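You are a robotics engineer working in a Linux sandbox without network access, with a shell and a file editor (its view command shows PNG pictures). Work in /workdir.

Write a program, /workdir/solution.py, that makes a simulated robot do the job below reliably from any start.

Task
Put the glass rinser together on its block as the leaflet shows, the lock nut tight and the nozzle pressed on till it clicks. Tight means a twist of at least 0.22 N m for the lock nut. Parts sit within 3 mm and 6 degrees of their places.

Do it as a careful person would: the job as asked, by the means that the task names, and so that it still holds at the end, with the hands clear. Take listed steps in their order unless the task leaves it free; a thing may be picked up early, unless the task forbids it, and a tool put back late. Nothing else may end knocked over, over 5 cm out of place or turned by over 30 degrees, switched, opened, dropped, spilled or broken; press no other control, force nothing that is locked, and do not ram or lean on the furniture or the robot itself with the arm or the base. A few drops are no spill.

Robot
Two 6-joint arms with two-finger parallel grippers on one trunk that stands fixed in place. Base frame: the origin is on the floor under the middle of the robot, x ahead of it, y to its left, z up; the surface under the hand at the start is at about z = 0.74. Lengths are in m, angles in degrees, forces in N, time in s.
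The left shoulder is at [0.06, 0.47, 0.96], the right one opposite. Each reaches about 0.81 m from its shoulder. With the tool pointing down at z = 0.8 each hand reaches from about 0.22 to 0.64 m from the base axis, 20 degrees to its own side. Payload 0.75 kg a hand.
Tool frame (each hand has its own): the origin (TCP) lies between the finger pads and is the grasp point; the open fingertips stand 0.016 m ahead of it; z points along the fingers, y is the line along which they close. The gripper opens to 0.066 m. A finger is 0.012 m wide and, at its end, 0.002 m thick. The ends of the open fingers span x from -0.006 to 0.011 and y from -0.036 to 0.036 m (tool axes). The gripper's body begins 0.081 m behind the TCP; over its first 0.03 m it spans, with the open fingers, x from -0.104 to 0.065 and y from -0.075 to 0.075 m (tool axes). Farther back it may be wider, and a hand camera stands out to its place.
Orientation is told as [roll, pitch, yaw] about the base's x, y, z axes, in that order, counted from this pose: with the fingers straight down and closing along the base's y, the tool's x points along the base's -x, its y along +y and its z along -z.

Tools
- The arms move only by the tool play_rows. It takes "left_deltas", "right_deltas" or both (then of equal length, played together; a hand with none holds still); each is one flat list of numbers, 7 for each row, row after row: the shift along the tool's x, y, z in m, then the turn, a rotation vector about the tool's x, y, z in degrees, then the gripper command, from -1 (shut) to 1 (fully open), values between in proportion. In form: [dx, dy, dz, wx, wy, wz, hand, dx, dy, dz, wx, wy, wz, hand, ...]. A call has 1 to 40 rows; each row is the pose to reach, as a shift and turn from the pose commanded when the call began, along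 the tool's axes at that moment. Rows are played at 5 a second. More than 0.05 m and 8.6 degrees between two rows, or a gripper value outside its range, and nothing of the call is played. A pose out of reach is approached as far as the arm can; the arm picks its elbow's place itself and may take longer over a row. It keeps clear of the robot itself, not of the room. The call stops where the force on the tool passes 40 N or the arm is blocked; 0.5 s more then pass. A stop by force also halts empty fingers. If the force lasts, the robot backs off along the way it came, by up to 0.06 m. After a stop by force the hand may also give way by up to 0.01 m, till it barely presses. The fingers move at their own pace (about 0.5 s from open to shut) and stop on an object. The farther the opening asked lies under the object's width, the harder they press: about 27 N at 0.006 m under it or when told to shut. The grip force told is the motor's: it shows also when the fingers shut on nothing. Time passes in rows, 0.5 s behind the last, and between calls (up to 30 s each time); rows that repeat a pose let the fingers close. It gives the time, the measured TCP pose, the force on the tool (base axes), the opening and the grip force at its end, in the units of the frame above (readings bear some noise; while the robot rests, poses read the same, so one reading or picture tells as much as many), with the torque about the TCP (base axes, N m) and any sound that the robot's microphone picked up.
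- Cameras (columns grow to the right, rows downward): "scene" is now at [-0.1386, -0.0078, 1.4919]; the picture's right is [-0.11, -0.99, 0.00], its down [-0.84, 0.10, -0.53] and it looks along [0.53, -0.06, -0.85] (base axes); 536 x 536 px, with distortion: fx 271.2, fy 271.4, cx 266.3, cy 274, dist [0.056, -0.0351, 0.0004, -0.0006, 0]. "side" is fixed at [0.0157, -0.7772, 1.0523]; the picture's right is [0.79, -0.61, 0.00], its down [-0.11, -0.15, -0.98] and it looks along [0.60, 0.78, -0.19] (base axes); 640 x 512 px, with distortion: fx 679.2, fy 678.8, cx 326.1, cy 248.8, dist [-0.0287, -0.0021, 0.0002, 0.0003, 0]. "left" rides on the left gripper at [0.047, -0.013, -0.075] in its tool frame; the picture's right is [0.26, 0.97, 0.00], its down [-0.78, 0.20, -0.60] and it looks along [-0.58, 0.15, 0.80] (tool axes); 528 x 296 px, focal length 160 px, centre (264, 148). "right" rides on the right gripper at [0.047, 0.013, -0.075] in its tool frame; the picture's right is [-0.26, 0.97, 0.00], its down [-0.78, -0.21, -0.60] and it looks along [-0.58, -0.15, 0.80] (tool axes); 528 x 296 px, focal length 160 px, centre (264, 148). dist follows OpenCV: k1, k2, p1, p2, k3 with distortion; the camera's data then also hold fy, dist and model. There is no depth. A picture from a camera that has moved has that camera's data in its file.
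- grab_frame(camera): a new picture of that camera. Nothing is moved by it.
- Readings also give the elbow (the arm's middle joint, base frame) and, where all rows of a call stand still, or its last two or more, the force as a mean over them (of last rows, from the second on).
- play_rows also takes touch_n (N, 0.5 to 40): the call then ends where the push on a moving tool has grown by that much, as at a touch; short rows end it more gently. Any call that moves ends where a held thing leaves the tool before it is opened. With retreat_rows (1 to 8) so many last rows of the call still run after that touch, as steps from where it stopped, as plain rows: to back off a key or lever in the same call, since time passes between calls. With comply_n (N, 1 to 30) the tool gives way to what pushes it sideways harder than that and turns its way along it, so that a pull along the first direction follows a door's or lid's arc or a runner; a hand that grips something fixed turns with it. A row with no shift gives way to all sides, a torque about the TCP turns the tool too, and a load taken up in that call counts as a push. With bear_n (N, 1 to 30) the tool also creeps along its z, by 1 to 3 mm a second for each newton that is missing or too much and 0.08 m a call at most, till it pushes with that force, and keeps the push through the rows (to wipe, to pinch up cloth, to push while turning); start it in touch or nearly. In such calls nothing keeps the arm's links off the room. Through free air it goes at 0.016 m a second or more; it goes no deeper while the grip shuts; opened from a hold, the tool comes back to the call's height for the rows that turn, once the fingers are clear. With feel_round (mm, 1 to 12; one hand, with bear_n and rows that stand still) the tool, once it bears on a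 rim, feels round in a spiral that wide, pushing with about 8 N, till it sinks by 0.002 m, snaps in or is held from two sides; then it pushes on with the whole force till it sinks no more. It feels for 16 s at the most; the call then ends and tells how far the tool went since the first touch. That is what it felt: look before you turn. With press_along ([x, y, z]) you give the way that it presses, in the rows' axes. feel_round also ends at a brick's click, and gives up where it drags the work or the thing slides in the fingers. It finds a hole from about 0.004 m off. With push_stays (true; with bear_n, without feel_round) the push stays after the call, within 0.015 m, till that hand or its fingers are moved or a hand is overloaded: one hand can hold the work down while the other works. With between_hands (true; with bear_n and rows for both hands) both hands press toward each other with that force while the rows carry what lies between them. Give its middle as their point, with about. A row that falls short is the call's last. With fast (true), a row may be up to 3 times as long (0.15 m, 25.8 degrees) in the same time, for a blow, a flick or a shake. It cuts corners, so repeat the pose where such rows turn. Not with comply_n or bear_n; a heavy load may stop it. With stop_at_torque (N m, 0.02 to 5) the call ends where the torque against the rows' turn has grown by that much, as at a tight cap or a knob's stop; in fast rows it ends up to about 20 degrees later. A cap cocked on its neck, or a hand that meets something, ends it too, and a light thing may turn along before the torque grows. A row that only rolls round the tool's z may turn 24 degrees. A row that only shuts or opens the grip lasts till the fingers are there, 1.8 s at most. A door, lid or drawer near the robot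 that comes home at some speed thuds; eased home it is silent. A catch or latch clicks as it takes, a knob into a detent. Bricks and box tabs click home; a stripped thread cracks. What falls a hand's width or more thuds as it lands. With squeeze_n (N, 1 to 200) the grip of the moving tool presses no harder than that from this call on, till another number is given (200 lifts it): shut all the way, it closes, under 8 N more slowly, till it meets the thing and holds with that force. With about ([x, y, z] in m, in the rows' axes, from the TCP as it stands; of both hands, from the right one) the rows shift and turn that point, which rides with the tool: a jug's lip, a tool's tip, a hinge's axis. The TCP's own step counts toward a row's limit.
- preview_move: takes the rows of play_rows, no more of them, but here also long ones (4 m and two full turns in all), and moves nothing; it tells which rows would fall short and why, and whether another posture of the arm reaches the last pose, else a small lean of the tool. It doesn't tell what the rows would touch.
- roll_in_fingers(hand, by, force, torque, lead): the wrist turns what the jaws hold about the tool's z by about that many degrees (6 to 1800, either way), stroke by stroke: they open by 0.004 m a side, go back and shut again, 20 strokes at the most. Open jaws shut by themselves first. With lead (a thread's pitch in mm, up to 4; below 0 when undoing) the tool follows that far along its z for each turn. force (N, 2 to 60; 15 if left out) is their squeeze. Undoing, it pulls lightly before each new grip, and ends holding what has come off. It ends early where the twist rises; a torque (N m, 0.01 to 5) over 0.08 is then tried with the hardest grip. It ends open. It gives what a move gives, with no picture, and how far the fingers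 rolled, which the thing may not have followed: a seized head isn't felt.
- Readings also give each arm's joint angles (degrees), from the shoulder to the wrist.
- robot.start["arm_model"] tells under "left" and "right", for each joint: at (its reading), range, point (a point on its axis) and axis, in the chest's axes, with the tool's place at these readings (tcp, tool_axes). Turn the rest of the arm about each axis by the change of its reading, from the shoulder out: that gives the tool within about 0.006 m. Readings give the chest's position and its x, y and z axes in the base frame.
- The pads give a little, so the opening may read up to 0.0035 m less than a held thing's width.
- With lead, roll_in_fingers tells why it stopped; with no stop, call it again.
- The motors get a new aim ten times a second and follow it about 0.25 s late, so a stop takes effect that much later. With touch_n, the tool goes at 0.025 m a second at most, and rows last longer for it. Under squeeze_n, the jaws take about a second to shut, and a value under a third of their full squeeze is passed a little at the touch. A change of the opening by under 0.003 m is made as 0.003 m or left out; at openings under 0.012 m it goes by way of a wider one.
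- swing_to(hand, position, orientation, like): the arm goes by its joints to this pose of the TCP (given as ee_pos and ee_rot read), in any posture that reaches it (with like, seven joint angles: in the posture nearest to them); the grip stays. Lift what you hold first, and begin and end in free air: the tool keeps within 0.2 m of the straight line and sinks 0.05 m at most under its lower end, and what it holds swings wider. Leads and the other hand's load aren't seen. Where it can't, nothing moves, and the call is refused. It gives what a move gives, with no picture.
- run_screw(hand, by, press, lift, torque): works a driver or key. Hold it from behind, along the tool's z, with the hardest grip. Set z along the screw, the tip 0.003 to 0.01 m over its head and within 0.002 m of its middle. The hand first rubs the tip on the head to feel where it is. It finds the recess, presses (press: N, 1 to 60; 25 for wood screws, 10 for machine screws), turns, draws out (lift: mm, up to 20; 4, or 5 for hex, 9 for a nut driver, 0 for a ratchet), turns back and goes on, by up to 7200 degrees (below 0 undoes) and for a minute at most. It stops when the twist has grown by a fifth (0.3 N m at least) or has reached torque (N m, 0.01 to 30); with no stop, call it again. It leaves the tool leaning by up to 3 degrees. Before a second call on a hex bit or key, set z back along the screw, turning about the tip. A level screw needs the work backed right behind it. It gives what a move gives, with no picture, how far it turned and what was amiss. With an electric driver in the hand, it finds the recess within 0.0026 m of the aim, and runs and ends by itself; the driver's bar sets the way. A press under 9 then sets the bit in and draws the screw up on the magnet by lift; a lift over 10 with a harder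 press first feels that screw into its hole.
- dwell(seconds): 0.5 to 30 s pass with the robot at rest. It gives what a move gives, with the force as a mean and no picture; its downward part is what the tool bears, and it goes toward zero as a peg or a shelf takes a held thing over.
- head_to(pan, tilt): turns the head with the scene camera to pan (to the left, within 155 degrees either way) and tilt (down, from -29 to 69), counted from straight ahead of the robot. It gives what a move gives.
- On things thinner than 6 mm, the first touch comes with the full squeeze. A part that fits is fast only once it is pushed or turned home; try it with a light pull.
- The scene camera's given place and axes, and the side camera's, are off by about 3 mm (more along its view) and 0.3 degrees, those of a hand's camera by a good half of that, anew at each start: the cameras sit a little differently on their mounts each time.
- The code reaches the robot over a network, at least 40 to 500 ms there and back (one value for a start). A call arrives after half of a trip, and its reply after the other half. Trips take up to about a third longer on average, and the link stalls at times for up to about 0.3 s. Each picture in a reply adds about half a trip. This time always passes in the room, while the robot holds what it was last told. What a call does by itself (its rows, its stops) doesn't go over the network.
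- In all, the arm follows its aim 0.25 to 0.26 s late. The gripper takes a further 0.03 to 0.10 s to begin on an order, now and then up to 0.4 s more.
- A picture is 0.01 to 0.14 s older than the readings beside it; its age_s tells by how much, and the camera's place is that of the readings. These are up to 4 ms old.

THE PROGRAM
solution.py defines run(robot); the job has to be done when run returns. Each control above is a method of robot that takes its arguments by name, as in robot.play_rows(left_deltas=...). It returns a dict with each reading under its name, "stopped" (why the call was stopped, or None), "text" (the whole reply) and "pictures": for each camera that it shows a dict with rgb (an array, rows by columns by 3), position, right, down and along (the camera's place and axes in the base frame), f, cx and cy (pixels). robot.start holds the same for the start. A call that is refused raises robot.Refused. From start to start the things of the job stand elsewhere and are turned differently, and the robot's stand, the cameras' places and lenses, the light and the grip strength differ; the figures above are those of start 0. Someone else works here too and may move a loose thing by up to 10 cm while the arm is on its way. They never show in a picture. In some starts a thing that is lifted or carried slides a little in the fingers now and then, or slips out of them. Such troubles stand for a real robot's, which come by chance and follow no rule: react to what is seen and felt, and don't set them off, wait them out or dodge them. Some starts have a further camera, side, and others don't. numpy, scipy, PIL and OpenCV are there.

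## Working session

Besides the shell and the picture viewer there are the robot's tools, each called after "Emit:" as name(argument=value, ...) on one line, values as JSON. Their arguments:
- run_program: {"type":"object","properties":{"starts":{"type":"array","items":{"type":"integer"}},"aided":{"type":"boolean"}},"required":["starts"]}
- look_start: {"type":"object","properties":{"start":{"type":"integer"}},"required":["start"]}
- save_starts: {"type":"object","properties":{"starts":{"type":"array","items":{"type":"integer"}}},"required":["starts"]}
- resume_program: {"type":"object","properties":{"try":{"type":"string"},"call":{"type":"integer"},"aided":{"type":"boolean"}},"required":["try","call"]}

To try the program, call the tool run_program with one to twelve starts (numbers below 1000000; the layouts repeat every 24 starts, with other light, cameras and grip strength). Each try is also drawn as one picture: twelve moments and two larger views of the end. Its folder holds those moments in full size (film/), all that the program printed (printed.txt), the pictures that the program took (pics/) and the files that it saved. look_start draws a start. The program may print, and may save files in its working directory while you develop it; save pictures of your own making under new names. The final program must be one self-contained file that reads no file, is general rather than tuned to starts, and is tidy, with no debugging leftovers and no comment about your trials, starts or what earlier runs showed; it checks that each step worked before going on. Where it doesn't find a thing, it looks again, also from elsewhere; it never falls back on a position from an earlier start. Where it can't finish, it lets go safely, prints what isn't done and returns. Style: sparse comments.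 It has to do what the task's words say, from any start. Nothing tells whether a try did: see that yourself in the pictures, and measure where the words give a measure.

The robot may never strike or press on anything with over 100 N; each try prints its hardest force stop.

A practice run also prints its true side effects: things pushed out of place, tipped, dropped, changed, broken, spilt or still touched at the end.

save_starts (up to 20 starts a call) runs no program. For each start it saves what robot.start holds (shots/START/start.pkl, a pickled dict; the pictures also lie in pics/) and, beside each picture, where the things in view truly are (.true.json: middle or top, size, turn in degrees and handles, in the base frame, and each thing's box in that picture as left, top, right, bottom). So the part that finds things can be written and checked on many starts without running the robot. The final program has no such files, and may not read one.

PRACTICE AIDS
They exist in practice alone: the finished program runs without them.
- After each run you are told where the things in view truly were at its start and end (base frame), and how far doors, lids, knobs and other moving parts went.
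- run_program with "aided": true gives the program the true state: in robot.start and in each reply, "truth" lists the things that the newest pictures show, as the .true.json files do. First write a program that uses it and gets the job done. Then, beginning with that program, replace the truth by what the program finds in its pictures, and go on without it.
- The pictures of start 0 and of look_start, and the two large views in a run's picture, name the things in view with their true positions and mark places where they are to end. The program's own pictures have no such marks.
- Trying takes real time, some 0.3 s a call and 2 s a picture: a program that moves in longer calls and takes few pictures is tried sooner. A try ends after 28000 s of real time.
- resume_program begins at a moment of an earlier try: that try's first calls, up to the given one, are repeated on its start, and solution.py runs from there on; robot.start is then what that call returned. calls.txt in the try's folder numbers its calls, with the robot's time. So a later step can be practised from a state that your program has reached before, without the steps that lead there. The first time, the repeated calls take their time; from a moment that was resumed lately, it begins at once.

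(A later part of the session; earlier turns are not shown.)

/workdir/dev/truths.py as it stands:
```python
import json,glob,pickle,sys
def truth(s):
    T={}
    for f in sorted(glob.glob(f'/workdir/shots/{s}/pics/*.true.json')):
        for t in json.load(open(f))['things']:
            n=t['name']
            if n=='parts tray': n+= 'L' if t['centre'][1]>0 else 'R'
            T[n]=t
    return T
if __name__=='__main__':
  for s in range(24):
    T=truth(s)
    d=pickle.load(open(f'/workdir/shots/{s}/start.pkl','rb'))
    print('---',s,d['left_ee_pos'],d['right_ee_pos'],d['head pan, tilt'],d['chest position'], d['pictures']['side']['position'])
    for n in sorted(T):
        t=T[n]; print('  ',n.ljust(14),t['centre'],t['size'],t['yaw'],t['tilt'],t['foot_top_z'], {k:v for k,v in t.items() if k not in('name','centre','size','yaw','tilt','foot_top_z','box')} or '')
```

```bash
cd /workdir; cat src/vis.py; cat dev/core.py
```

```text
# ---------------------------------------------------------------- pictures
MM = 0.001
DEG = np.pi / 180
TABLE = 0.74
# Convex pieces of a finger: x, y beyond half the opening, z in the tool frame.
FINGER = [np.array(piece) * MM for piece in (
    [(-5.9, 0.2, 16.6), (7.7, 0.2, 16.6), (-5.9, 2.3, 16.6), (7.7, 2.3, 16.6), (17.3, 22.5, -30), (17.3, 4.7, -30),
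     (-25, 6.4, -47), (-26, 6.8, -53), (20, 7, -55)],
    [(19, 7, -33), (19, 26, -31), (21, 36, -36), (21, 42, -50), (21, 42, -70), (21, 7, -70), (-26, 7, -53),
     (-26, 42, -50), (-45, 7, -75), (-45, 42, -75)])]
FINGER_EDGES = np.array([[(9.12, 5.14, 10), (17.24, 22.48, -30)], [(-3.84, 0.68, 11), (-24.68, 6.4, -47)],
                         [(-4, 0.19, 16.6), (6, 0.19, 16.6)]]) * MM


def both_fingers(points, width):
    points = points + [0, width / 2, 0]
    return [points, points * [1, -1, 1]]


def camera_pose(picture):
    axes = np.array([picture[k] for k in ('right', 'down', 'along')]).T
    return frame(Rotation.from_matrix(axes).as_matrix(), picture['position'])


def twist(v):
    return frame(rot(v[3:]), v[:3])


def screws(T):
    """Screws (shift at the origin, turn) of the six motions along and about a frame's axes."""
    axes = T[:3, :3].T
    return np.block([[axes, np.zeros((3, 3))], [np.cross(T[:3, 3], axes), axes]])


def sample(image, uv, how=cv2.INTER_LINEAR):
    flat = np.asarray(uv, np.float32).reshape(-1, 2)
    padded = np.vstack([flat, np.zeros((1024 - len(flat) % 1024, 2), np.float32)])
    values = cv2.remap(image, padded.reshape(-1, 1024, 2), None, how)
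    return values.reshape((-1,) + image.shape[2:])[:len(flat)].reshape(np.shape(uv)[:-1] + image.shape[2:])


class Unknown:
    """Numbers to be fitted, with the spread that is expected of them."""

    def __init__(self, spread):
        self.spread = np.maximum(np.array(spread, float), 1e-8)
        self.value = np.zeros(len(spread))


class Shape:
    """A turned solid, given in mm as levels of height, inner and outer radius, and further straight edges."""

    def __init__(self, levels=(), lines=(), sphere=None, faint=()):
        self.levels = np.array(levels, float).reshape(-1, 3) * MM
        self.lines = np.array(lines, float).reshape(-1, 2, 3) * MM
        self.sphere = None if sphere is None else np.array(sphere) * MM
        self.faint = faint
        self.skin = self.cloud(3 * MM)
        self.radius, self.height = np.linalg.norm(self.skin[:, :2], axis=1).max(), self.skin[:, 2].max()

    def curves(self, eye):
        """Circles (centre, two radii as vectors) and straight lines that show as edges from this eye."""
        circles, lines = [], list(self.lines)
        for i, (z, *radii) in enumerate(self.levels):
            circles += [np.array([(0, 0, z), (r, 0, 0), (0, r, 0)]) for j, r in enumerate(radii)
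                        if r > 0 and (i, j) not in self.faint]
        far, way = np.hypot(*eye[:2]) + 1e-9, np.arctan2(eye[1], eye[0])
        for i, ((z0, _, r0), (z1, _, r1)) in enumerate(zip(self.levels, self.levels[1:])):
            if z1 - z0 > 5 * MM and not {(i, 1), (i + 1, 1)} <= set(self.faint):
                cosine = (r0 + (r1 - r0) * (eye[2] - z0) / (z1 - z0)) / far
                for sign in (-1, 1):
                    out = rot_z(way + sign * np.arccos(np.clip(cosine, -1, 1)))[:, 0]
                    lines.append(np.array([r0 * out + z0 * UP, r1 * out + z1 * UP]))
        if self.sphere is not None:
            centre, r = self.sphere[0] * UP, self.sphere[1]
            sight, sine = unit(eye - centre), r / np.linalg.norm(eye - centre)
            across = unit(np.cross(sight, [1e-4, 0, 1])) * r * np.sqrt(max(1 - sine ** 2, 0.01))
            circles.append(np.array([centre + sight * r * sine, across, np.cross(sight, across)]))
        return circles, lines

    def edges(self, eye, pitch):
        circles, lines = self.curves(eye)
        points, tangents = [], []
        for centre, a, b in circles:
            t = np.linspace(0, 2 * np.pi, int(np.clip(6.28 * np.linalg.norm(a) / pitch, 12, 100)), False)[:, None]
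            points.append(centre + np.cos(t) * a + np.sin(t) * b)
            tangents.append(unit(np.cos(t) * b - np.sin(t) * a))
        for a, b in lines:
            count = int(np.clip(np.linalg.norm(np.cross(b - a, unit(eye - a))) / pitch, 1, 30))
            points.append(a + (np.arange(count)[:, None] + 0.5) / count * (b - a))
            tangents.append(np.tile(unit(b - a), (count, 1)))
        return np.vstack(points), np.vstack(tangents), np.repeat(np.arange(len(points)), [len(p) for p in points])

    def cloud(self, pitch, inward=0.0):
        """Points all over its outside, or that deep in its wall."""
        points = [np.linspace(a, b, int(np.linalg.norm(b - a) / pitch) + 2) for a, b in self.lines]
        for low, high in zip(self.levels, self.levels[1:]):
            count = int((high[0] - low[0]) / pitch) + 2
            for z, inner, outer in np.linspace(low, high, count):
                r = max(outer - inward, (inner + outer) / 2)
                t = np.linspace(0, 2 * np.pi, int(2 * np.pi * r / pitch) + 3, False)
                points.append(np.c_[r * np.cos(t), r * np.sin(t), np.full(len(t), z)])
        return np.vstack(points)

    def hides(self, points, eye, grow):
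        """Which points have the solid, grown by that much, between them and the eye."""
        hidden, ray = np.zeros(len(points), bool), eye - points
        rise = np.where(abs(ray[:, 2]) < 1e-9, 1e-9, ray[:, 2])
        nearest = -(points[:, :2] * ray[:, :2]).sum(1) / ((ray[:, :2] ** 2).sum(1) + 1e-12)
        for low, high in zip(self.levels, self.levels[1:]):
            if high[0] > low[0]:
                ends = np.array([[low[0] - grow], [high[0] + grow]])
                t0, t1 = np.clip(np.sort((ends - points[:, 2]) / rise, 0), 0, 1)
                at = points + np.array([t0, np.clip(nearest, t0, t1), t1])[..., None] * ray
                r, share = np.hypot(at[..., 0], at[..., 1]), np.clip((at[..., 2] - low[0]) / (high[0] - low[0]), 0, 1)
                inner, outer = (low[k] + share * (high[k] - low[k]) for k in (1, 2))
                hidden |= (t1 > t0) & (r < outer + grow).any(0) & (r > inner - grow).any(0)
        return hidden


class Thing:
    """A shape with a pose, counted from the base or from the tool of the hand that holds it."""

    def __init__(self, name, shape, pose=None, hand=None):
        self.name, self.shape, self.hand = name, shape, hand
        self.put(np.eye(4) if pose is None else pose)

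    def put(self, pose, spread=np.zeros(6), about=None):
        """Expect it at this pose, give or take the spread along and about the axes of a frame."""
        self.about = frame(p=pose[:3, 3]) if about is None else about
        self.rest, self.motion = inverse(self.about) @ pose, Unknown(spread)

    @property
    def pose(self):
        return self.about @ twist(self.motion.value) @ self.rest

    @property
    def middle(self):
        return apply(self.pose, UP * self.shape.height / 2)

    def carrier(self, view):
        return view.tool(self.hand) if self.hand else np.eye(4)

    def placed(self, view):
        return self.carrier(view) @ self.pose

    def freedoms(self, view):
        return [(self.motion, screws(self.carrier(view) @ self.about))]


class Linkage:
    """How an arm and its camera truly lie, against what the motors read."""

    def __init__(self, hand, mount):
        self.hand, self.told_mount, self.foot = hand, mount, frame(p=shoulder(hand))
        self.offsets = Unknown(np.array([1.5, 0.3, 0.4, 3.5, 2, 3.5]) * DEG)
        self.foot_error = Unknown([5 * MM, 5 * MM, 2 * MM, 0.3 * DEG, 0.3 * DEG, 0])
        self.mount_error = Unknown([1.2 * MM, 1.2 * MM, 2 * MM, 0.12 * DEG, 0.12 * DEG, 0.12 * DEG])

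    @property
    def mount(self):
        return self.told_mount @ twist(self.mount_error.value)

    @property
    def base(self):
        return self.foot @ twist(self.foot_error.value) @ inverse(self.foot)

    def tool(self, q):
        return self.base @ forward(self.hand, q + self.offsets.value)

    def readings(self, tool):
        return joints(self.hand, inverse(self.base) @ tool) - self.offsets.value

    def freedoms(self, q):
        _, points, axes = chain(self.hand, q + self.offsets.value)
        return [(self.foot_error, screws(self.foot)),
                (self.offsets, np.hstack([np.cross(apply(self.base, points), axes), axes]))]


class View:
    """A picture with the state of both arms: for each hand its linkage, joint readings and opening."""

    def __init__(self, camera, picture, arms, slack=(0.2 * MM, 0.08 * DEG)):
        self.name, self.arms = camera, arms
        self.focal = np.array([picture['f'], picture.get('fy', picture['f'])])
        self.centre = np.array([picture['cx'], picture['cy']]) - 0.5
        self.lens = np.array(picture.get('dist', np.zeros(5)), float)
        self.told = camera_pose(picture)
        self.slack = Unknown(np.repeat(slack, 3))
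        self.rgb = np.asarray(picture['rgb'], np.float32)
        smooth = cv2.GaussianBlur(self.rgb, (0, 0), 0.6)
        self.slopes = [cv2.Scharr(smooth, -1, *d) / 32 for d in ((1, 0), (0, 1))]
        self.grain = max(0.35, float(np.median(np.linalg.norm(self.slopes[0][::2, ::2], axis=2))))
        self.clear = self.uncovered()

    def tool(self, hand):
        linkage, q, _ = self.arms[hand]
        return linkage.tool(q) @ twist(self.slack.value * (hand == self.name))

    @property
    def camera(self):
        if self.name in self.arms:
            return self.tool(self.name) @ self.arms[self.name][0].mount
        return self.told @ twist(self.slack.value)

    def freedoms(self, thing):
        """The unknowns that move the thing against the camera, with their screws."""
        if self.name in self.arms:
            linkage, q, _ = self.arms[self.name]
            mine = [(linkage.mount_error, screws(self.camera))]
            if thing.hand != self.name:
                mine += linkage.freedoms(q) + [(self.slack, screws(self.tool(self.name)))]
        else:
            mine = [(self.slack, screws(self.camera))]
        return thing.freedoms(self) + [(unknown, -motion) for unknown, motion in mine]

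    def pixels(self, seen):
        """Picture points of points in the camera's frame."""
        uv = np.clip(seen[..., :2] / np.maximum(seen[..., 2:], 1e-3), -30, 30)
        if self.lens.any():
            k1, k2, p1, p2, _ = self.lens
            r2 = np.minimum((uv ** 2).sum(-1, keepdims=True), 2.5)
            uv = uv * (1 + k1 * r2 + k2 * r2 ** 2 + 2 * p1 * uv[..., 1:] + 2 * p2 * uv[..., :1]) + r2 * [p2, p1]
        return uv * self.focal + self.centre

    def project(self, points):
        return self.pixels(apply(inverse(self.camera), points))

    def on_plane(self, uv, z):
        uv = (np.asarray(uv, float) - self.centre) / self.focal
        if self.lens.any():
            uv = cv2.undistortPoints(uv.reshape(-1, 1, 2), np.eye(3), self.lens).reshape(uv.shape)
        C = self.camera
        rays = uv @ C[:3, :2].T + C[:3, 2]
        return C[:3, 3] + rays * (z - C[2, 3]) / np.minimum(rays[..., 2:], -1e-3)

    def hull(self, mask, points, value):
        corners = cv2.convexHull((self.project(points) * 8).round().astype(np.int32))
        cv2.fillConvexPoly(mask, corners, value, shift=3)

    def uncovered(self):
        mask = np.zeros(self.rgb.shape[:2], np.uint8)
        mask[1:-1, 1:-1] = 1
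        for hand, (_, _, width) in self.arms.items():
            for piece in FINGER:
                for points in both_fingers(piece, width):
                    points = apply(self.tool(hand), points)
                    if hand == self.name or apply(inverse(self.camera), points)[:, 2].min() > 0.01:
                        self.hull(mask, points, 0)
        return cv2.erode(mask, np.ones((5, 5), np.uint8))


class Sighting:
    """The edges of a thing that a view should show, and where the picture has them."""

    def __init__(self, view, thing, others=(), pitch=2.5):
        self.view, self.thing = view, thing
        C, P = view.camera, thing.placed(view)
        eye = apply(inverse(P), C[:3, 3])
        points, tangents, curve = thing.shape.edges(eye, pitch * np.linalg.norm(eye) / view.focal[0])
        world = apply(P, points)
        uv = view.project(world)
        facing = ~thing.shape.hides(points, eye, -0.15 * MM)
        if thing.name == 'fingers':
            shown = ((uv > 3) & (uv < np.array(view.clear.shape[::-1]) - 4)).all(1)
        else:
            shown = facing & (sample(view.clear, uv, cv2.INTER_NEAREST) > 0)
        for other in others:
            if other is not thing and len(other.shape.levels) and shown.any():
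                back = inverse(other.placed(view))
                shown &= ~other.shape.hides(apply(back, world), apply(back, C[:3, 3]), -0.1 * MM)
        self.share = shown.sum() / max(facing.sum(), 1)
        self.points, self.curve, self.uv = points[shown], curve[shown], uv[shown]
        along = unit(view.project(apply(P, self.points + 1e-4 * tangents[shown])) - self.uv)
        self.normal = along[:, ::-1] * [1, -1]

    def slopes(self, uv, how=cv2.INTER_LINEAR):
        """The colour's change across the edges at these points (edge, try, 2), in units of the grain."""
        return sum(sample(self.view.slopes[k], uv, how) * self.normal[:, None, k:k + 1] for k in (0, 1)) / self.view.grain

    def match(self, reach):
        steps = np.arange(-np.ceil(reach) - 0.5, np.ceil(reach) + 0.6, 0.5)
        uv = self.uv[:, None] + steps[:, None] * self.normal[:, None]
        strength = np.linalg.norm(self.slopes(uv, cv2.INTER_CUBIC), axis=2)
        before, at, after = strength[:, :-2], strength[:, 1:-1], strength[:, 2:]
        merit = ((at >= before) & (at > after) & (at > 4)) * np.sqrt(at) * np.exp(-(steps[1:-1] / reach) ** 2)
        best = np.arange(len(at)), merit.argmax(1)
        before, at, after = before[best], at[best], after[best]
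        self.miss = steps[1:-1][best[1]] + 0.25 * (before - after) / np.minimum(before - 2 * at + after, -1e-6)
        self.weight = (merit[best] > 0) * at ** 2 / (at ** 2 + 12 ** 2)
        self.miss[self.weight == 0] = 0
        self.found = self.uv + self.miss[:, None] * self.normal

    def linear(self):
        """How far each edge lies beyond where it was found, and how a screw changes that."""
        C, world = self.view.camera, apply(self.thing.placed(self.view), self.points)
        seen = apply(inverse(C), world)
        across = self.normal * self.view.focal / seen[:, 2:]
        slope = np.c_[across, -(across * seen[:, :2]).sum(1) / seen[:, 2]] @ C[:3, :3].T
        return ((self.view.pixels(seen) - self.found) * self.normal).sum(1), np.c_[slope, np.cross(world, slope)]

    def agreement(self):
        """The share of the expected edges that the picture bears out."""
        self.match(1.5)
        return float(np.mean((self.weight > 0) & (abs(self.miss) < 0.8))) if len(self.uv) > 5 else 0.0


def adjust(pairs, unknowns, reaches, others=()):
    """Fit the unknowns so that the things' edges fall on those of the views. Gives their covariance."""
    ends = np.cumsum([len(u.value) for u in unknowns])
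    slots = {u: np.arange(end - len(u.value), end) for u, end in zip(unknowns, ends)}
    spread = np.concatenate([u.spread for u in unknowns])
    for reach in reaches:
        sightings = [Sighting(view, thing, others) for view, thing in pairs]
        sightings = [s for s in sightings if len(s.uv) > 3]
        for s in sightings:
            s.match(reach)
        for _ in range(3):
            normal, pull = np.eye(len(spread)), np.concatenate([u.value for u in unknowns]) / spread
            for s in sightings:
                moving = [(slots[u], motion) for u, motion in s.view.freedoms(s.thing) if u in slots]
                if moving:
                    at = np.concatenate([slot for slot, _ in moving])
                    miss, slope = s.linear()
                    J = slope @ np.vstack([motion for _, motion in moving]).T * spread[at]
                    weight = s.weight / (1 + (miss / (0.4 * reach)) ** 2) ** 2 / (0.3 * reach) ** 2
                    normal[np.ix_(at, at)] += J.T @ (J * weight[:, None])
                    pull[at] += J.T @ (weight * miss)
            step = np.linalg.solve(normal, pull) * spread
            for u, at in slots.items():
                u.value = u.value - step[at]
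    return np.linalg.inv(normal) * np.outer(spread, spread)


def fingers_of(view):
    lines = np.concatenate(both_fingers(FINGER_EDGES, view.arms[view.name][2])) / MM
    return Thing('fingers', Shape(lines=lines), hand=view.name)


def sweep(thing, views, moves, others=()):
    """How strong the edges would be if the thing were moved by each of these small steps (in its own freedoms)."""
    total, count = np.zeros(len(moves)), 10
    for view in views:
        s = Sighting(view, thing, others, pitch=3.5)
        if len(s.uv) > 3:
            motion = moves @ thing.freedoms(view)[0][1]
            world = apply(thing.placed(view), s.points)[:, None]
            uv = view.project(world + motion[:, :3] + np.cross(motion[:, 3:], world))
            strength = np.linalg.norm(s.slopes(uv), axis=2) * sample(view.clear, uv, cv2.INTER_NEAREST)
            total, count = total + (strength / (strength + 12)).sum(0), count + len(uv)
    return total / count


def grid(*spans):
    """All combinations of steps; each span is (half width, step), or 0 for none."""
    axes = [np.arange(-round(s[0] / s[1]), round(s[0] / s[1]) + 1) * s[1] if s else [0.0] for s in spans]
    return np.stack(np.meshgrid(*axes, indexing='ij'), -1).reshape(-1, len(spans))
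from util import *
import truths
for _f in ('vis','shapes','search'): exec(compile(open(f'/workdir/src/{_f}.py').read(),f'/workdir/src/{_f}.py','exec'))
NAMES={'holding block':'block','valve body':'body','valve ball':'ball','valve spring':'spring','plunger':'plunger','rubber seal':'seal','drip dish':'dish','fibre washer':'washer','lock nut':'nut','rubber boot':'boot','press star':'star','spray nozzle':'nozzle','parts trayL':'trayL','parts trayR':'trayR'}
def linkages(start):
    out={}
    for h in SIDE:
        am=start['arm_model'][h]; T=frame(np.array(am['tool_axes']).T,np.array(am['tcp'])+[0,0,.96]); M=inverse(T)@camT(start['pictures'][h])
        M[:3,:3]=Rotation.from_matrix(M[:3,:3]).as_matrix(); out[h]=Linkage(h,M)
    return out
def mkview(s,L,**k):
    p=dict(s['pic']); p['rgb']=cv2.imread(s['file'])[...,::-1]
    v=View(s['cam'],p,{h:(L[h],joints(h,read_pose(s['read'],h)),s['read'][h+'_grip_width']) for h in SIDE},**k); v.s=s
    return v
def show(v,things,others=(),sc=2,box=None,mask=False,gamma=0.8):
    im=(255*(v.rgb[...,::-1]/255)**gamma).astype(np.uint8)
    if mask: im[v.clear==0]//=2; im[v.clear==0,2]+=50
    x0,y0=0,0
    if box is not None:
        c,r=box; x0,y0=int(c[0]-r),int(c[1]-r); im=cv2.warpAffine(im,np.float32([[1,0,-x0],[0,1,-y0]]),(2*r,2*r))
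    im=cv2.resize(im,None,fx=sc,fy=sc,interpolation=cv2.INTER_CUBIC)
    for t in things:
        s=Sighting(v,t,others)
        if len(s.uv)<1: continue
        s.match(1.5)
        for u,w,m in zip((s.uv-[x0,y0]+.5)*sc-.5,s.weight,s.miss):
            cv2.circle(im,tuple((u*8).round().astype(int)),7,(255,0,0) if w==0 else (0,255,0) if abs(m)<.4 else (0,0,255),-1,cv2.LINE_AA,3)
    return im
def tpose(t): return frame(rot_z(np.radians(t['yaw'])),[*t['centre'][:2],t['foot_top_z'][0]])
def state(run,tag):
    S=pickle.loads(pickle.load(open(f'/workdir/runs/{run}/states.pkl','rb'))[tag]); L={}
    for h,d in S['arms'].items():
        l=L[h]=Linkage(h,d['m']); l.offsets.value,l.foot_error.value,l.mount_error.value=d['v']
    return L,{n:Thing(n,SHAPES.get(n,TRAY),P,h) for n,(P,h) in S['things'].items()}
def truepose(n,t):
    if n[:4]=='tray': return frame(rot_z(np.radians(t['yaw']+90)),[*t['centre'][:2],.74])
    if t['tilt']>60 and n!='ball': return None
    return tpose(t)@frame(p=[-.0045*(n=='star'),0,0])
def survey(run):
    S=shots(run); L=linkages(load(run)[0][2]); TT={}
    for s in S: TT.update({NAMES.get(k,'leaflet'):v for k,v in s['truth'].items()})
    return L,[mkview(s,L,**(dict(slack=(3*MM,.3*DEG)) if s['cam']=='scene' else {})) for s in S],TT
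def truecal(L,V,TT):
    T={n:Thing(n,SHAPES.get(n,TRAY),truepose(n,t)) for n,t in TT.items() if n!='leaflet' and truepose(n,t) is not None}
    for t in T.values(): t.put(t.pose,[.5*MM,.5*MM,0,0,0,.5*DEG])
    for h,l in L.items():
        vs=[v for v in V if v.name==h]
        adjust([(v,fingers_of(v)) for v in vs],[l.mount_error],(14,10,7,5,3,2,1.2))
        for v in vs: v.clear=v.uncovered()
        adjust([(v,T[n]) for v in vs for n in ('trayL','trayR','block')],[l.offsets,l.foot_error],(24,24,16,16,12,8,6,4),T.values())
    big=[T[n] for n in ('trayL','trayR','block','seal','washer','nut','dish','body','boot')]
    adjust([(v,t) for v in V for t in big],[u for l in L.values() for u in (l.offsets,l.foot_error)]+[t.motion for t in big]+[v.slack for v in V if v.name=='scene'],(6,4,3,2,1.5,1.2),T.values())
    return T
np.set_printoptions(legacy='1.25')
def calibrated(run):
    L,V,TT=survey(run); C,P=pickle.load(open(f'/workdir/runs/{run}/cal2.pkl','rb')); B=Bench()
    for h,l in L.items(): l.offsets.value,l.foot_error.value,l.mount_error.value=C[h]
    for v in V: v.clear=v.uncovered()
    for n,p in P.items(): B.things[n]=Thing(n,SHAPES.get(n,LEAFLET if n=='leaflet' else TRAY),p)
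    return L,V,TT,B
```

```bash
cd /workdir; grep -v settle runs/025_start60/dev.txt | sed -n 14,175p | cut -c1-150
```

```text
STATE bring_the_block_within_reach 34 t 67.5
  found block at [496 -68 760] err [-1.4  0.8 -1. ] tilt 0/0 yawerr 1 87,73
  NOT found block <block [352, -1, 760] [740, 780] t0 y-88.0> 1,13
  found block at [352  -1 760] err [-2.  -0.1 -0.7] tilt 0/0 yawerr 1 92,72
  found block at [339  -5 760] err [-1.2 -0.3 -0.6] tilt 0/0 yawerr 2 93,71 8,32
STATE body 59 t 150.9
  stack block 0.8168 at [339  -5 760] err [-1.1 -0.  -0.6] tilt 0/0 yawerr 2
  found body at [454 323 765] err [-2.1  0.6  0.4] tilt 0/0 yawerr -0 84,52 38,39L 37,30L
  hold cost 0.01573 clear, slant, lean, q5, opening, pad 27.42 0 0 0.5242 37 [ 0.  0. 37.]
  over body 0.7542 at [454 323 765] err [-2.   0.7  0.4] tilt 0/0 yawerr -3
  at body 0.6755 at [454 323 765] err [-2.2  0.7  0.4] tilt 0/0 yawerr -6
  grip 24.5 21.8
  in hand [-0.4 -0.1  0.6  0.  -0.3  0.3] 0.6359 at [453 322 788] err [-2.5  1.1 -0.1] tilt 0/1 yawerr -2
STATE body_held 75 t 187.3
  in hand [-0.1  0.  -0.  -0.2 -0.4 -0.3] 0.6762 at [339  -5 832] err [-1.5  0.2  1. ] tilt 0/1 yawerr -2
  in hand [ 0.1  0.  -0.4 -0.2 -0.4  0.1] 0.6776 at [340  -5 813] err [-0.5  0.5  1. ] tilt 1/1 yawerr -2
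  base shift 0.7956 [0.2 0.1]
  in hand [-0.   0.   0.1  0.1  1.1  0.1] 0.6425 at [340  -6 802] err [-1.1  0.3  1.2] tilt 1/2 yawerr -2
  down 4 short 2.195 [ 1.1 -0.8  2.3] [3.1, -4.0, 5.2]
  in hand [ 0.1  0.   0.1 -0.1  3.8  0.3] 0.6709 at [341  -7 802] err [-1.6  0.3  0.7] tilt 4/5 yawerr -2
  down 10 short 7.784 [ 1.9 -2.3  7.8] [4.0, -5.9, 1.6]
  stack block 0.9181 at [339  -5 760] err [-1.2  0.1 -0.6] tilt 0/0 yawerr 1
  stack body 0.7551 at [340  -5 791] err [-1.7  0.7  0. ] tilt 0/0 yawerr 4
  bore 0.4889 before 0
  SEATED? body edges 0.7485 high 0.3868 at [340  -5 791] err [-1.7  0.7  0.4] tilt 0/0 yawerr 4
STATE ball 95 t 216
  found ball at [492 159 750] err [-2.2  1.   0.1] tilt 0/0 95,59 51,59
  hold cost 0.1738 clear, slant, lean, q5, opening, pad 5.699 0 0 -5.793 24 [0. 0. 6.]
  over ball 0.9091 at [492 159 750] err [-1.9  1.1  0.1] tilt 0/0
  at ball 0.9091 at [492 159 750] err [-2.3  1.1  0.1] tilt 0/0
  grip 10.9 10
  in hand [ 0.7  0.   0.1  0.  -0.  -0. ] 0.6557 at [494 156 777] err [-1.8  1.7 -0.1] tilt 0/0
STATE ball_held 109 t 241.5
  in hand [ 0.4 -0.1 -0.3 -0.  -0.   0. ] 0.8197 at [336  -3 831] err [-1.   0.2  0.6] tilt 0/1
  in hand [ 0.3 -0.1 -0.4 -0.  -0.   0. ] 0.8197 at [337  -5 829] err [-1.5  0.5  1.6] tilt 0/1
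  base shift 0.6777 [ 0.1 -0.2]
  in hand [ 0.2 -0.1 -0.4 -0.  -0.   0. ] 0.8197 at [340  -6 821] err [-1.7  1.1  1.7] tilt 0/1
  down 0 short 0.6665 [ 0.2 -0.7  0.3] [2.8, -4.1, 8.1]
  stack block 0.896 at [339  -5 760] err [-1.  -0.2 -0.6] tilt 0/0 yawerr 2
  stack body 0.8167 at [340  -5 791] err [-1.6  0.4  0. ] tilt 0/0 yawerr 3
  bore 0.8373 before 0.4889
STATE spring 124 t 262.8
  found spring at [563 229 753] err [-2.3  1.3  0. ] tilt 0/0 73,62 37,34L 35,36
  hold cost 0.1322 clear, slant, lean, q5, opening, pad 5.359 0 0 4.407 24 [-0.  0. 12.]
  over spring 0.7421 at [563 229 753] err [-2.8  1.5  0. ] tilt 0/0
  at spring 0.674 at [563 229 753] err [-3.   1.4  0. ] tilt 0/0
  grip 11.8 4.6
  in hand [-1.  -0.   0.2  0.5 -0.8  0. ] 0.6983 at [564 228 777] err [-1.9  0.9 -0.3] tilt 1/1
STATE spring_held 138 t 292
  in hand [-0.2  0.   0.3 -0.2  0.7 -0. ] 0.6461 at [339  -4 834] err [-1.2 -0.3  0.9] tilt 1/1
  in hand [ 0.2 -0.1 -0.1 -0.2 -0.7  0. ] 0.6162 at [341  -5 835] err [-1.8 -0.2  0.7] tilt 1/1
  base shift 0.8241 [-0.4  0. ]
  in hand [ 0.3 -0.3 -0.4  0.  -0.1  0. ] 0.5556 at [340  -5 820] err [-1.6 -0.   0.8] tilt 0/1
  down 4 short -0.1688 [ 0.4 -0.5 -0.5] [0.6, -0.4, 1.6]
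  in hand [ 1.5  0.3  0.2 -0.1  0.4  0. ] 0.6707 at [340  -6 818] err [-1.8  1.9  1.2] tilt 0/1
  down 5 short -0.8326 [ 0.2 -1.  -0.7] [-1.7, 3.7, -0.2]
  stack block 0.8605 at [339  -5 760] err [-1.   0.1 -0.6] tilt 0/0 yawerr 1
  stack body 0.7629 at [340  -5 791] err [-1.6  0.3  0. ] tilt 0/0 yawerr 3
  bore 0.3585 before 0.8373
STATE plunger 158 t 319.7
  found plunger at [527 314 767] err [-2.8  1.3  0.1] tilt 0/0 60,48 36,35L 33,32L
  hold cost 0.04707 clear, slant, lean, q5, opening, pad 29.48 0 0 1.569 21 [ 0. -0. 45.]
  over plunger 0.6494 at [527 314 767] err [-2.6  1.3  0.1] tilt 0/0
  at plunger 0.525 at [527 314 767] err [-2.1  1.4  0.1] tilt 0/0
  grip 7.7 17.3
  in hand [ 0.1  0.1  0.3  0.3 -0.5 -0. ] 0.6616 at [528 314 795] err [-2.2  0.8 -0.4] tilt 1/0
STATE plunger_held 172 t 348.9
  in hand [-0.1 -0.   0.5  0.2  0.4  0. ] 0.7068 at [340  -5 855] err [-1.6 -0.3  0.3] tilt 0/1
  in hand [-0.2  0.1  0.3 -0.   0.  -0. ] 0.6806 at [339  -5 852] err [-0.9  0.   0.9] tilt 0/1
  base shift 0.86 [ 0. -0.]
  in hand [-0.2  0.   0.2 -0.3 -0.3 -0. ] 0.7087 at [339  -6 841] err [-0.6  0.4 -0.5] tilt 1/1
  down 4 short 1.538 [-0.3 -0.7  1.8] [0.5, -1.6, 0.9]
  in hand [ 0.2  0.1  0.3  0.1 -0.  -0. ] 0.598 at [340  -5 831] err [-0.7  0.1  0.3] tilt 0/1
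  down 14 short 2.302 [ 0.9 -0.3  2.6] [-0.7, -1.9, 1.8]
  stack block 0.9165 at [339  -5 760] err [-1.1 -0.3 -0.6] tilt 0/0 yawerr 1
  stack body 0.8192 at [340  -5 791] err [-1.6  0.5  0. ] tilt 0/0 yawerr 3
  stack plunger 0.6621 at [341  -5 827] err [-0.8  0.3  0. ] tilt 2/3
  SEATED? plunger edges 0.6531 high 1.04 at [341  -5 827] err [-1.   0.4  1. ] tilt 2/3
STATE seal 192 t 376.8
  found seal at [538 157 755] err [-2.4  1.2  0.3] tilt 0/0 84,75 53,75 13,18
  hold cost 1.328 clear, slant, lean, q5, opening, pad 6.786 0 0 44.25 62 [ 0.  -0.   1.5]
  over seal 0.7396 at [538 157 755] err [-2.2  1.3  0.3] tilt 0/0
  at seal 0.6106 at [538 157 755] err [-2.5  1.4  0.3] tilt 0/0
  grip 48.4 3.3
  in hand [-0.3 -0.2  0.3  0.7  0.3  0. ] 0.6531 at [541 153 787] err [-2.1  1.6  0.1] tilt 0/1
STATE seal_held 206 t 404.6
  in hand [-0.2  0.1  0.6 -0.6 -0.8 -0. ] 0.6408 at [340  -7 875] err [-0.9  0.1  0.6] tilt 1/1
  in hand [ 0.  -0.  -0.1 -0.1  0.3  0. ] 0.6122 at [340  -5 829] err [-1.6  0.   0.5] tilt 1/1
  base shift 0.6173 [ 0.2 -0.4]
  in hand [ 0.1 -0.2  0.6 -0.8 -2.7 -0. ] 0.5439 at [339  -5 814] err [-1.6  0.5  0.4] tilt 3/1
  down 4 short 0.3575 [-0.7 -0.1  0.9] [1.2, -0.3, 1.9]
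  in hand [-0.   0.   0.  -0.1 -0.2 -0. ] 0.4895 at [341  -5 803] err [-2.   0.1 -0.5] tilt 0/3
  down 16 short 0.539 [ 0.6 -0.4  0.6] [-5.1, 8.5, 1.6]
  stack block 0.9219 at [340  -5 760] err [-2.1 -0.2 -0.6] tilt 0/0 yawerr 0
  stack body 0.6263 at [340  -5 791] err [-1.6 -0.5  0. ] tilt 0/0 yawerr 3
  stack plunger 0.6797 at [341  -5 827] err [-0.1 -0.7  0. ] tilt 2/4
  stack seal 0.8722 at [340  -5 798] err [-1.4  0.3  0. ] tilt 0/0
  SEATED? seal edges 0.8779 high 0.09314 at [340  -5 798] err [-1.4  0.4  0.1] tilt 2/0
STATE dish 223 t 429.1
  stack block 0.8765 at [340  -5 760] err [-2.  -0.2 -0.6] tilt 0/0 yawerr -0
  stack body 0.5136 at [340  -5 791] err [-0.7  0.   0. ] tilt 0/0 yawerr 3
  stack plunger 0.6878 at [341  -5 827] err [-0.7 -0.7  0. ] tilt 4/4
  stack seal 0.8388 at [340  -5 798] err [-1.3 -0.2  0. ] tilt 0/0
  found dish at [ 593 -315  754] err [-0.3  1.3  0.2] tilt 0/0 80,57
  hold cost 0.03424 clear, slant, lean, q5, opening, pad 5.76 0 0 1.141 16 [ 10.8 -61.3  10. ]
  over dish 0.5456 at [ 593 -315  754] err [0.5 1.3 0.2] tilt 0/0
  at dish 0.5182 at [ 593 -315  754] err [0.2 0.9 0.2] tilt 0/0
  grip 2.5 22.8
  in hand [ 0.5 -1.6  1.   3.7  0.1 -1.7] 0.5213 at [ 593 -318  773] err [ 0.1  1.3 -0.7] tilt 4/4
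STATE dish_held 240 t 465.6
  in hand [ 0.2  0.1 -0.2 -0.3 -0.6 -0.1] 0.4764 at [341  -5 875] err [-1.6  0.3  0.7] tilt 1/1
  in hand [-0.2 -0.1  1.7 -0.8  0.1  0.1] 0.5209 at [342  -5 835] err [-1.8 -0.1  0.6] tilt 1/1
  base shift 0.4044 [-0.8  1.5]
  in hand [-0.   0.   0.6 -0.3 -0.   0. ] 0.5289 at [340  -6 823] err [-1.2  0.9 -0.4] tilt 0/2
  down 4 short 0.562 [-0.4 -0.1  0.9] [1.3, 2.2, 1.1]
  in hand [-0.2 -0.1  0.3 -0.2  0.1  0.1] 0.4472 at [340  -6 814] err [-1.3  1.  -0.6] tilt 0/2
  in hand [-0.4 -0.   4.6 -1.6 -0.1  0.1] 0.4552 at [340  -6 814] err [-1.3  1.3 -3.4] tilt 1/2
  down 12 short -3.396 [-0.8 -0.3 -0.3] [1.4, 0.2, 0.2]
  stack body 0.6174 at [340  -5 791] err [-1.9 -0.3  0. ] tilt 0/0 yawerr 3
  stack plunger 0.6684 at [341  -5 827] err [-0.3 -0.5  0. ] tilt 3/4
  stack dish 0.7554 at [339  -6 810] err [-0.9  0.3  0. ] tilt 0/0
  SEATED? dish edges 0.6965 high 0.776 at [339  -6 810] err [-1.3  0.1  0.8] tilt 1/0
STATE washer 260 t 500.3
  stack body 0.6367 at [340  -5 791] err [-1.4  0.2  0. ] tilt 0/0 yawerr 3
  stack plunger 0.6701 at [341  -5 827] err [-0.9 -0.1  0. ] tilt 4/4
  stack dish 0.808 at [339  -6 810] err [-0.7  0.3  0. ] tilt 0/0
  found washer at [538  79 754] err [-1.7  1.   0.7] tilt 0/0 81,52 47,58 19,12
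  hold cost 6.754 clear, slant, lean, q5, opening, pad 4.038 12 12 49.94 52 [ 0. -0.  1.]
  over washer 0.704 at [538  79 754] err [-1.7  1.3  0.7] tilt 0/0
  at washer 0.6725 at [538  79 754] err [-1.7  1.4  0.7] tilt 0/0
  grip 38.1 8.3
  in hand [-0.1 -0.2 -0.1 -0.2  0.8  0. ] 0.8043 at [538  78 784] err [-1.9  0.8  0.7] tilt 1/0
STATE washer_held 279 t 543.2
  in hand [-0.2  0.   0.1 -0.1 -0.6  0. ] 0.6749 at [341  -7 875] err [-1.3  0.8  1.2] tilt 1/1
  in hand [ 0.   0.1  0.1 -1.6 -0.7  0. ] 0.6122 at [341  -7 829] err [-1.1  0.6  1.7] tilt 2/1
  base shift 0.2672 [ 0.5 -0.8]
  in hand [ 0.2 -0.2  0.4  2.2  2.6 -0. ] 0.6275 at [339  -6 812] err [-1.3  0.8  0.5] tilt 3/3
  down 4 short -1.026 [-0.7 -0.3 -0.5] [0.4, -1.4, 0.9]
  in hand [-0.2  0.   0.4  0.1 -0.4 -0. ] 0.7112 at [340  -6 812] err [-1.2  0.3  0.1] tilt 1/1
  down 6 short 0.6409 [ 0.1 -0.6  1. ] [3.8, -6.4, -1.4]
  stack body 0.745 at [340  -5 791] err [-1.5 -0.1  0. ] tilt 0/0 yawerr 3
  stack plunger 0.6809 at [341  -5 827] err [-0.7 -0.3  0. ] tilt 4/4
  stack dish 0.8327 at [339  -6 810] err [-0.7  0.3  0. ] tilt 0/0
  stack washer 0.8817 at [340  -6 805] err [-1.4  0.5  0.5] tilt 0/0
  SEATED? washer edges 0.8793 high 1.376 at [340  -6 805] err [-1.6  0.6  1.9] tilt 1/0
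STATE nut 299 t 572.8
  found nut at [648 216 750] err [-2.1  1.9 -0.3] tilt 0/0 92,60 20,12 14,15
  hold cost 5.534 clear, slant, lean, q5, opening, pad 7.071 16 16 -16.39 50 [0.  0.  7.5]
  over nut 0.8504 at [648 216 750] err [-2.   1.7 -0.3] tilt 0/0
  at nut 0.8279 at [648 216 750] err [-2.   1.8 -0.3] tilt 0/0
  grip 36.9 22.1
  in hand [-0.6  0.1  0.4 -0.3 -1.2  0. ] 0.8634 at [651 214 779] err [-2.1  1.6 -1.2] tilt 1/1
STATE nut_held 313 t 598.7
  in hand [-0.  -0.  -0.   0.5  0.  -0. ] 0.8573 at [340  -8 876] err [-1.3  0.5  0.3] tilt 0/0
  in hand [ 0.2 -0.  -0.5 -0.2  0.1  0. ] 0.7676 at [339  -6 832] err [-0.7 -0.1  1.6] tilt 0/1
  base shift 0 [ 0.6 -0.9]
  in hand [-0.  -0.1 -0.   0.3  1.6 -0. ] 0.7446 at [340  -6 821] err [-1.1  0.3  0.9] tilt 2/1
  down 3 short 2.947 [ 0.4 -0.6  2.9] [-0.7, 1.0, 6.0]
  stack body 0.6257 at [340  -5 791] err [-2.2 -0.2  0. ] tilt 0/0 yawerr 3
  stack plunger 0.7 at [341  -5 827] err [-2.1  0.4  0. ] tilt 3/3
  stack dish 0.8121 at [340  -6 810] err [-1.2  0.   0. ] tilt 0/0
  stack washer 0.7817 at [340  -6 805] err [-1.6  0.4  0.5] tilt 0/0
```

```bash
cd /workdir; grep -v settle runs/025_start60/dev.txt | sed -n 176,184p | cut -c1-150; echo; grep -E "STATE|MISHAP|NOT|moved|search|SEATED|bore|!|hold cost" runs/025_start69/dev.txt | cut -c1-130
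```

```text
  stack nut 0.8197 at [340  -5 821] err [-1.6 -0.2  0. ] tilt 0/0
  SEATED? nut edges 0.8355 high 1.253 at [340  -5 821] err [-1.8  0.2  1.2] tilt 4/0
STATE tighten_the_nut 331 t 628.1
  nut 0.7851 at [340  -5 821] err [-1.9  0.6  0.3] tilt 0/0
MISHAP deltas must be a list of 7 to 280 entries
  nut 0.7647 at [340  -5 821] err [-1.9  0.8  0.2] tilt 0/0
MISHAP deltas must be a list of 7 to 280 entries
  nut 0.7724 at [340  -5 821] err [-1.9  0.7  0.3] tilt 0/0
MISHAP deltas must be a list of 7 to 280 entries

STATE find_the_parts 0 t 0
STATE bring_the_block_within_reach 34 t 66.3
  NOT found block <block [348, -1, 760] [740, 780] t0 y-95.0> 11,11
STATE body 59 t 148.3
  hold cost 0.06498 clear, slant, lean, q5, opening, pad 28.35 0 0 2.166 37 [-0.  0. 37.]
STATE body_held 75 t 184.3
MISHAP the body catches on the block
STATE body_held+ 89 t 203.4
MISHAP the body catches on the block
STATE body_held++ 103 t 220.9
  bore 0.4696 before 0
  SEATED? body edges 0.8312 high 0.8898 at [336  -5 791] err [0.2 1.1 0.9] tilt 0/0 yawerr -0
STATE ball 123 t 245.7
  hold cost 2.479 clear, slant, lean, q5, opening, pad 20.99 8 8 1.395 24 [-0.   0.   6.3]
STATE ball_held 136 t 271
  bore 0.7956 before 0.4696
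STATE spring 154 t 298.2
  hold cost 36.22 clear, slant, lean, q5, opening, pad 2.621 35 55 -20.63 24 [-2.8  0.  14. ]
STATE spring_held 165 t 321.1
   ! 170 left hand out of reach, approached as far as the arm can: row 3 (row 3: joint 2 at its end (1 is at the shoulder); short 
  bore 0.8607 before 0.7956
MISHAP the spring is not in its place
  bore 0.8239 before 0.7956
  NOT found spring <spring [497, 103, 753] [744, 762] t180 y168.0>
  NOT found spring <spring [497, 103, 753] [744, 762] t180 y168.0>
  search [ 420. -100.  740.]
  hold cost 76.7 clear, slant, lean, q5, opening, pad 3.824 27.99 110 38.4 24 [-5.6  0.  12. ]
MISHAP the spring has been moved
  bore 0.7938 before 0.7956
  NOT found spring <spring [497, 103, 753] [744, 762] t180 y168.0> 49,62 36,48L 36,47L
  NOT found spring <spring [497, 103, 753] [744, 762] t180 y168.0> 48,63 47,26L 47,26L
  NOT found spring <spring [497, 103, 753] [744, 762] t180 y168.0> 48,65 40,54L 40,54L
  NOT found spring <spring [497, 103, 753] [744, 762] t180 y168.0> 45,69 42,38L 41,38L
  NOT found spring <spring [497, 103, 753] [744, 762] t180 y168.0> 46,64 45,40L 45,40L
MISHAP the spring was not found
  bore 0.8157 before 0.7956
  hold cost 0.7388 clear, slant, lean, q5, opening, pad 4.697 0 0 20.05 24 [-0. -0. 12.]
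STATE spring_held+ 257 t 521.3
  bore 0.418 before 0.7956
STATE plunger 276 t 546.2
  hold cost 0.0988 clear, slant, lean, q5, opening, pad 31.39 0 0 -3.293 21 [ 0.  0. 45.]
STATE plunger_held 287 t 568.9
  SEATED? plunger edges 0.5381 high -1.945 at [337  -6 827] err [-2.6  4.  -2. ] tilt 4/3
STATE seal 307 t 596.7
  hold cost 0.8314 clear, slant, lean, q5, opening, pad 5.069 0 0 -27.71 62 [ 0.  -0.   1.5]
STATE seal_held 320 t 619.7
  SEATED? seal edges 0.8756 high -0.6534 at [336  -5 798] err [-0.2  1.5 -0.7] tilt 3/0
STATE dish 340 t 648.6
  hold cost 0.0393 clear, slant, lean, q5, opening, pad 5.845 0 0 1.31 16 [ 10.8 -61.3  10. ]
STATE dish_held 357 t 684.7
MISHAP the dish catches on the body
STATE dish_held+ 371 t 725.6
  SEATED? dish edges 0.5998 high 0.7794 at [337  -5 810] err [-0.   0.2  0.8] tilt 2/0
STATE washer 389 t 753.8
  hold cost 3.1 clear, slant, lean, q5, opening, pad 4.95 4 4 59.78 52 [ 0. -0.  1.]
STATE washer_held 408 t 796.5
  SEATED? washer edges 0.891 high 0.3633 at [337  -6 805] err [-0.9  2.   0.9] tilt 1/0
STATE nut 428 t 825.3
  hold cost 0.03758 clear, slant, lean, q5, opening, pad 8.505 0 0 -1.253 50 [-0.  0.  7.]
STATE nut_held 442 t 852.5
  SEATED? nut edges 0.8084 high 1.088 at [336  -6 821] err [0.2 2.2 1.1] tilt 4/0
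STATE tighten_the_nut 460 t 880.8
MISHAP deltas must be a list of 7 to 280 entries
MISHAP deltas must be a list of 7 to 280 entries
MISHAP deltas must be a list of 7 to 280 entries
MISHAP deltas must be a list of 7 to 280 entries
MISHAP deltas must be a list of 7 to 280 entries
```

```bash
cd /workdir; awk '/STATE body_held 75/,/STATE ball 123/' runs/025_start69/dev.txt | grep -E "down|settle|MISH|stack|STATE" | cut -c1-150 | head -30; awk '/STATE spring 154/,/MISHAP the spring is/' runs/025_start69/dev.txt | cut -c1-250;  awk '/STATE dish_held 357/,/STATE dish_held\+/' runs/025_start69/dev.txt | cut -c1-150; grep "found spring" runs/025_start69/dev.txt | head -1
```

```text
STATE body_held 75 t 184.3
    settle [-1.   0.7 -2.5] trim [0.5 0.1 0.9]
    settle [-1.9  0.1 -1.5] trim [1.5 0.1 1.6]
    settle [-2.1 -0.2 -2.7] trim [2.5 0.2 2.9]
    settle [1.4 0.1 2.1] trim [1.8 0.1 1.9]
    settle [ 1.9 -0.1  0.5] trim [0.9 0.2 1.6]
    settle [-1.   0.4 -2.9] trim [ 1.4 -0.   3.1]
  down 4 short 3.358 [0.3 0.2 3.3] [-0.9, 3.3, 2.8]
MISHAP the body catches on the block
STATE body_held+ 89 t 203.4
    settle [-2.  -0.5 -2.5] trim [1.  0.3 1.2]
    settle [-1.2 -0.5 -2. ] trim [1.6 0.5 2.2]
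    settle [-1.1  0.1 -1.7] trim [2.1 0.4 3.1]
    settle [1.6 0.2 1.4] trim [1.4 0.3 2.4]
    settle [ 0.   1.3 -0.2] trim [ 1.4 -0.3  2.6]
    settle [-1.5  0.5  0.2] trim [ 2.1 -0.6  2.5]
  down 4 short 3.183 [0.2 0.1 3.2] [-0.9, 3.8, 4.0]
MISHAP the body catches on the block
STATE body_held++ 103 t 220.9
    settle [-1.2  0.4 -2.8] trim [ 0.6 -0.2  1.4]
    settle [-1.   0.5 -0.9] trim [ 1.1 -0.5  1.9]
    settle [-1.2  0.  -0.8] trim [ 1.7 -0.5  2.3]
    settle [-1.1  0.1 -1.8] trim [ 2.3 -0.5  3.2]
    settle [-2.4  0.2 -0.5] trim [ 3.5 -0.6  3.4]
    settle [-0.4 -0.2 -0.8] trim [ 3.7 -0.5  3.9]
  down 4 short 2.931 [-0.1 -0.9  2.8] [-2.0, 5.2, 4.0]
  down 10 short 9.788 [ 1.7 -3.2  9.3] [-6.3, 10.3, 7.1]
  stack block 0.8786 at [337  -5 760] err [-0.3  0.6 -0.7] tilt 0/0 yawerr 3
  stack body 0.8191 at [336  -5 791] err [0.4 1.  0. ] tilt 0/0 yawerr -0
STATE ball 123 t 245.7
STATE spring 154 t 298.2
  found spring at [415 224 753] err [-0.3  2.8 -3.1] tilt 90/0 60,48L 48,72 59,47L
  hold cost 36.22 clear, slant, lean, q5, opening, pad 2.621 35 55 -20.63 24 [-2.8  0.  14. ]
  over spring 0.4306 at [415 224 753] err [-0.   4.4 -3.1] tilt 90/0
    settle [-0.1  0.4 -0.3] trim [0.3 0.1 0.3]
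  at spring 0.3247 at [415 224 753] err [-2.3  4.4 -3.1] tilt 90/0
  grip 11.2 11.8
  in hand [ 0.1  0.   0.2 -0.   1.   0. ] 0.2889 at [415 226 777] err [-3.1  2.8 -3.1] tilt 91/0
  in hand [ 0.1 -0.5  0.2  0.5  0.2 -0. ] 0.2609 at [415 226 777] err [-3.1  2.2 -3.2] tilt 90/0
STATE spring_held 165 t 321.1
  in hand [-1.7 -0.3  0.8  0.2  4.7 -0. ] 0.4222 at [342  -3 839] err [-5.8 -0.1 -1.1] tilt 5/90
  in hand [ 9.2 -1.   0.3  0.7 10.1 -0. ] 0.5984 at [342  -3 839] err [ 0.5  3.9 -9.8] tilt 10/90
  in hand [ 2.8 -0.1 -0.2  0.6  1.  -0. ] 0.4151 at [339  -7 844] err [ -0.3   4.1 -12.4] tilt 1/100
  in hand [ 6.  -0.2 -3.4 -1.6 14.1  0. ] 0.46 at [339  -7 844] err [  6.6   7.8 -13.3] tilt 14/100
  base shift 0.4303 [-3.7 -1.6]
   ! 170 left hand out of reach, approached as far as the arm can: row 3 (row 3: joint 2 at its end (1 is at the shoulder); short by 0.001 m and 5.0 degrees)
    settle [2.2 6.1 7.1] trim [-0.8 -1.4 -1.2]
    settle [1.7 9.3 5.2] trim [-1.7 -2.9 -2.7]
    settle [0.7 9.  3.7] trim [-2.  -4.4 -4.2]
    settle [0.1 7.4 0.9] trim [-2.  -5.9 -4.6]
    settle [1.3 5.4 1.8] trim [-2.7 -6.  -5.5]
    settle [-0.4  5.2 -0.4] trim [-2.5 -6.  -5.3]
  in hand [ 2.1 -0.4  0.4  0.  -4.4 -0. ] 0.3618 at [332  -7 835] err [  4.3   7.  -16.8] tilt 3/107
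  in hand [10.3 -0.8  2.1 -1.2 -4.6  0. ] 0.8214 at [332  -7 835] err [  4.7   7.7 -25.1] tilt 3/107
  down 4 short -11.12 [-0.8  2.9 -1. ] [3.6, -2.1, 0.8]
  in hand [ 0.  -0.1 -0.   0.   0.1 -0. ] 0.02941 at [333  -9 844] err [  6.    8.4 -24.2] tilt 7/103
  in hand [ 7.6  0.3  1.5  0.4  4.5 -0. ] 0.7584 at [333  -9 844] err [  9.6   9.8 -30.9] tilt 11/103
  down 5 short -6.68 [-0.4  1.3 -1.1] [5.2, -3.7, -2.4]
  stack block 0.8274 at [337  -5 760] err [-0.2  0.7 -0.7] tilt 0/0 yawerr 1
  stack body 0.7015 at [336  -5 791] err [0.4 0.9 0. ] tilt 0/0 yawerr 1
  bore 0.8607 before 0.7956
MISHAP the spring is not in its place
STATE dish_held 357 t 684.7
  in hand [-0.4 -0.2 -0.4  0.3 -0.7  0.3] 0.3377 at [335  -8 881] err [ 1.4  4.6 -4. ] tilt 1/5
  in hand [-0.3 -0.2  1.4 -0.5 -0.   0.4] 0.3309 at [335  -8 881] err [ 1.4  4.6 -4.9] tilt 1/5
  in hand [ 0.4  0.2  1.  -0.3 -0.3 -0.1] 0.327 at [335  -9 842] err [ 1.   5.  -6.6] tilt 1/6
  in hand [ 1.6 -0.7 -4.2  2.  -4.7 -2.4] 0.3739 at [335  -9 842] err [ 0.5  1.8 -4.1] tilt 5/6
  base shift 0.219 [-0.1 -0.3]
    settle [-1.7  0.2 -3.9] trim [1.3 0.8 1.5]
    settle [-1.4  0.3 -2.3] trim [2.  0.6 2.7]
    settle [ 0.7 -0.3 -1.8] trim [1.6 0.8 3.5]
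    settle [ 1.1 -0.   1.2] trim [1.1 0.8 2.9]
    settle [-0.3  0.2  0.8] trim [1.3 0.6 2.5]
    settle [-2.1  0.5 -1.5] trim [2.3 0.4 3.3]
  in hand [-0.3 -0.4 -1.7 -0.   0.4 -0.2] 0.3938 at [336  -8 827] err [-0.1  1.7 -2.5] tilt 1/5
  in hand [-0.5 -0.2 -7.1  2.7  3.4 -0.5] 0.5462 at [336  -8 827] err [-0.1  1.2  0.3] tilt 5/5
  down 4 short 5.327 [-1.3 -1.1  0.6] [-4.4, -4.6, 1.4]
MISHAP the dish catches on the body
STATE dish_held+ 371 t 725.6
  found spring at [415 224 753] err [-0.   0.7  0.2] tilt 0/0 48,79 46,51L 45,50L
```

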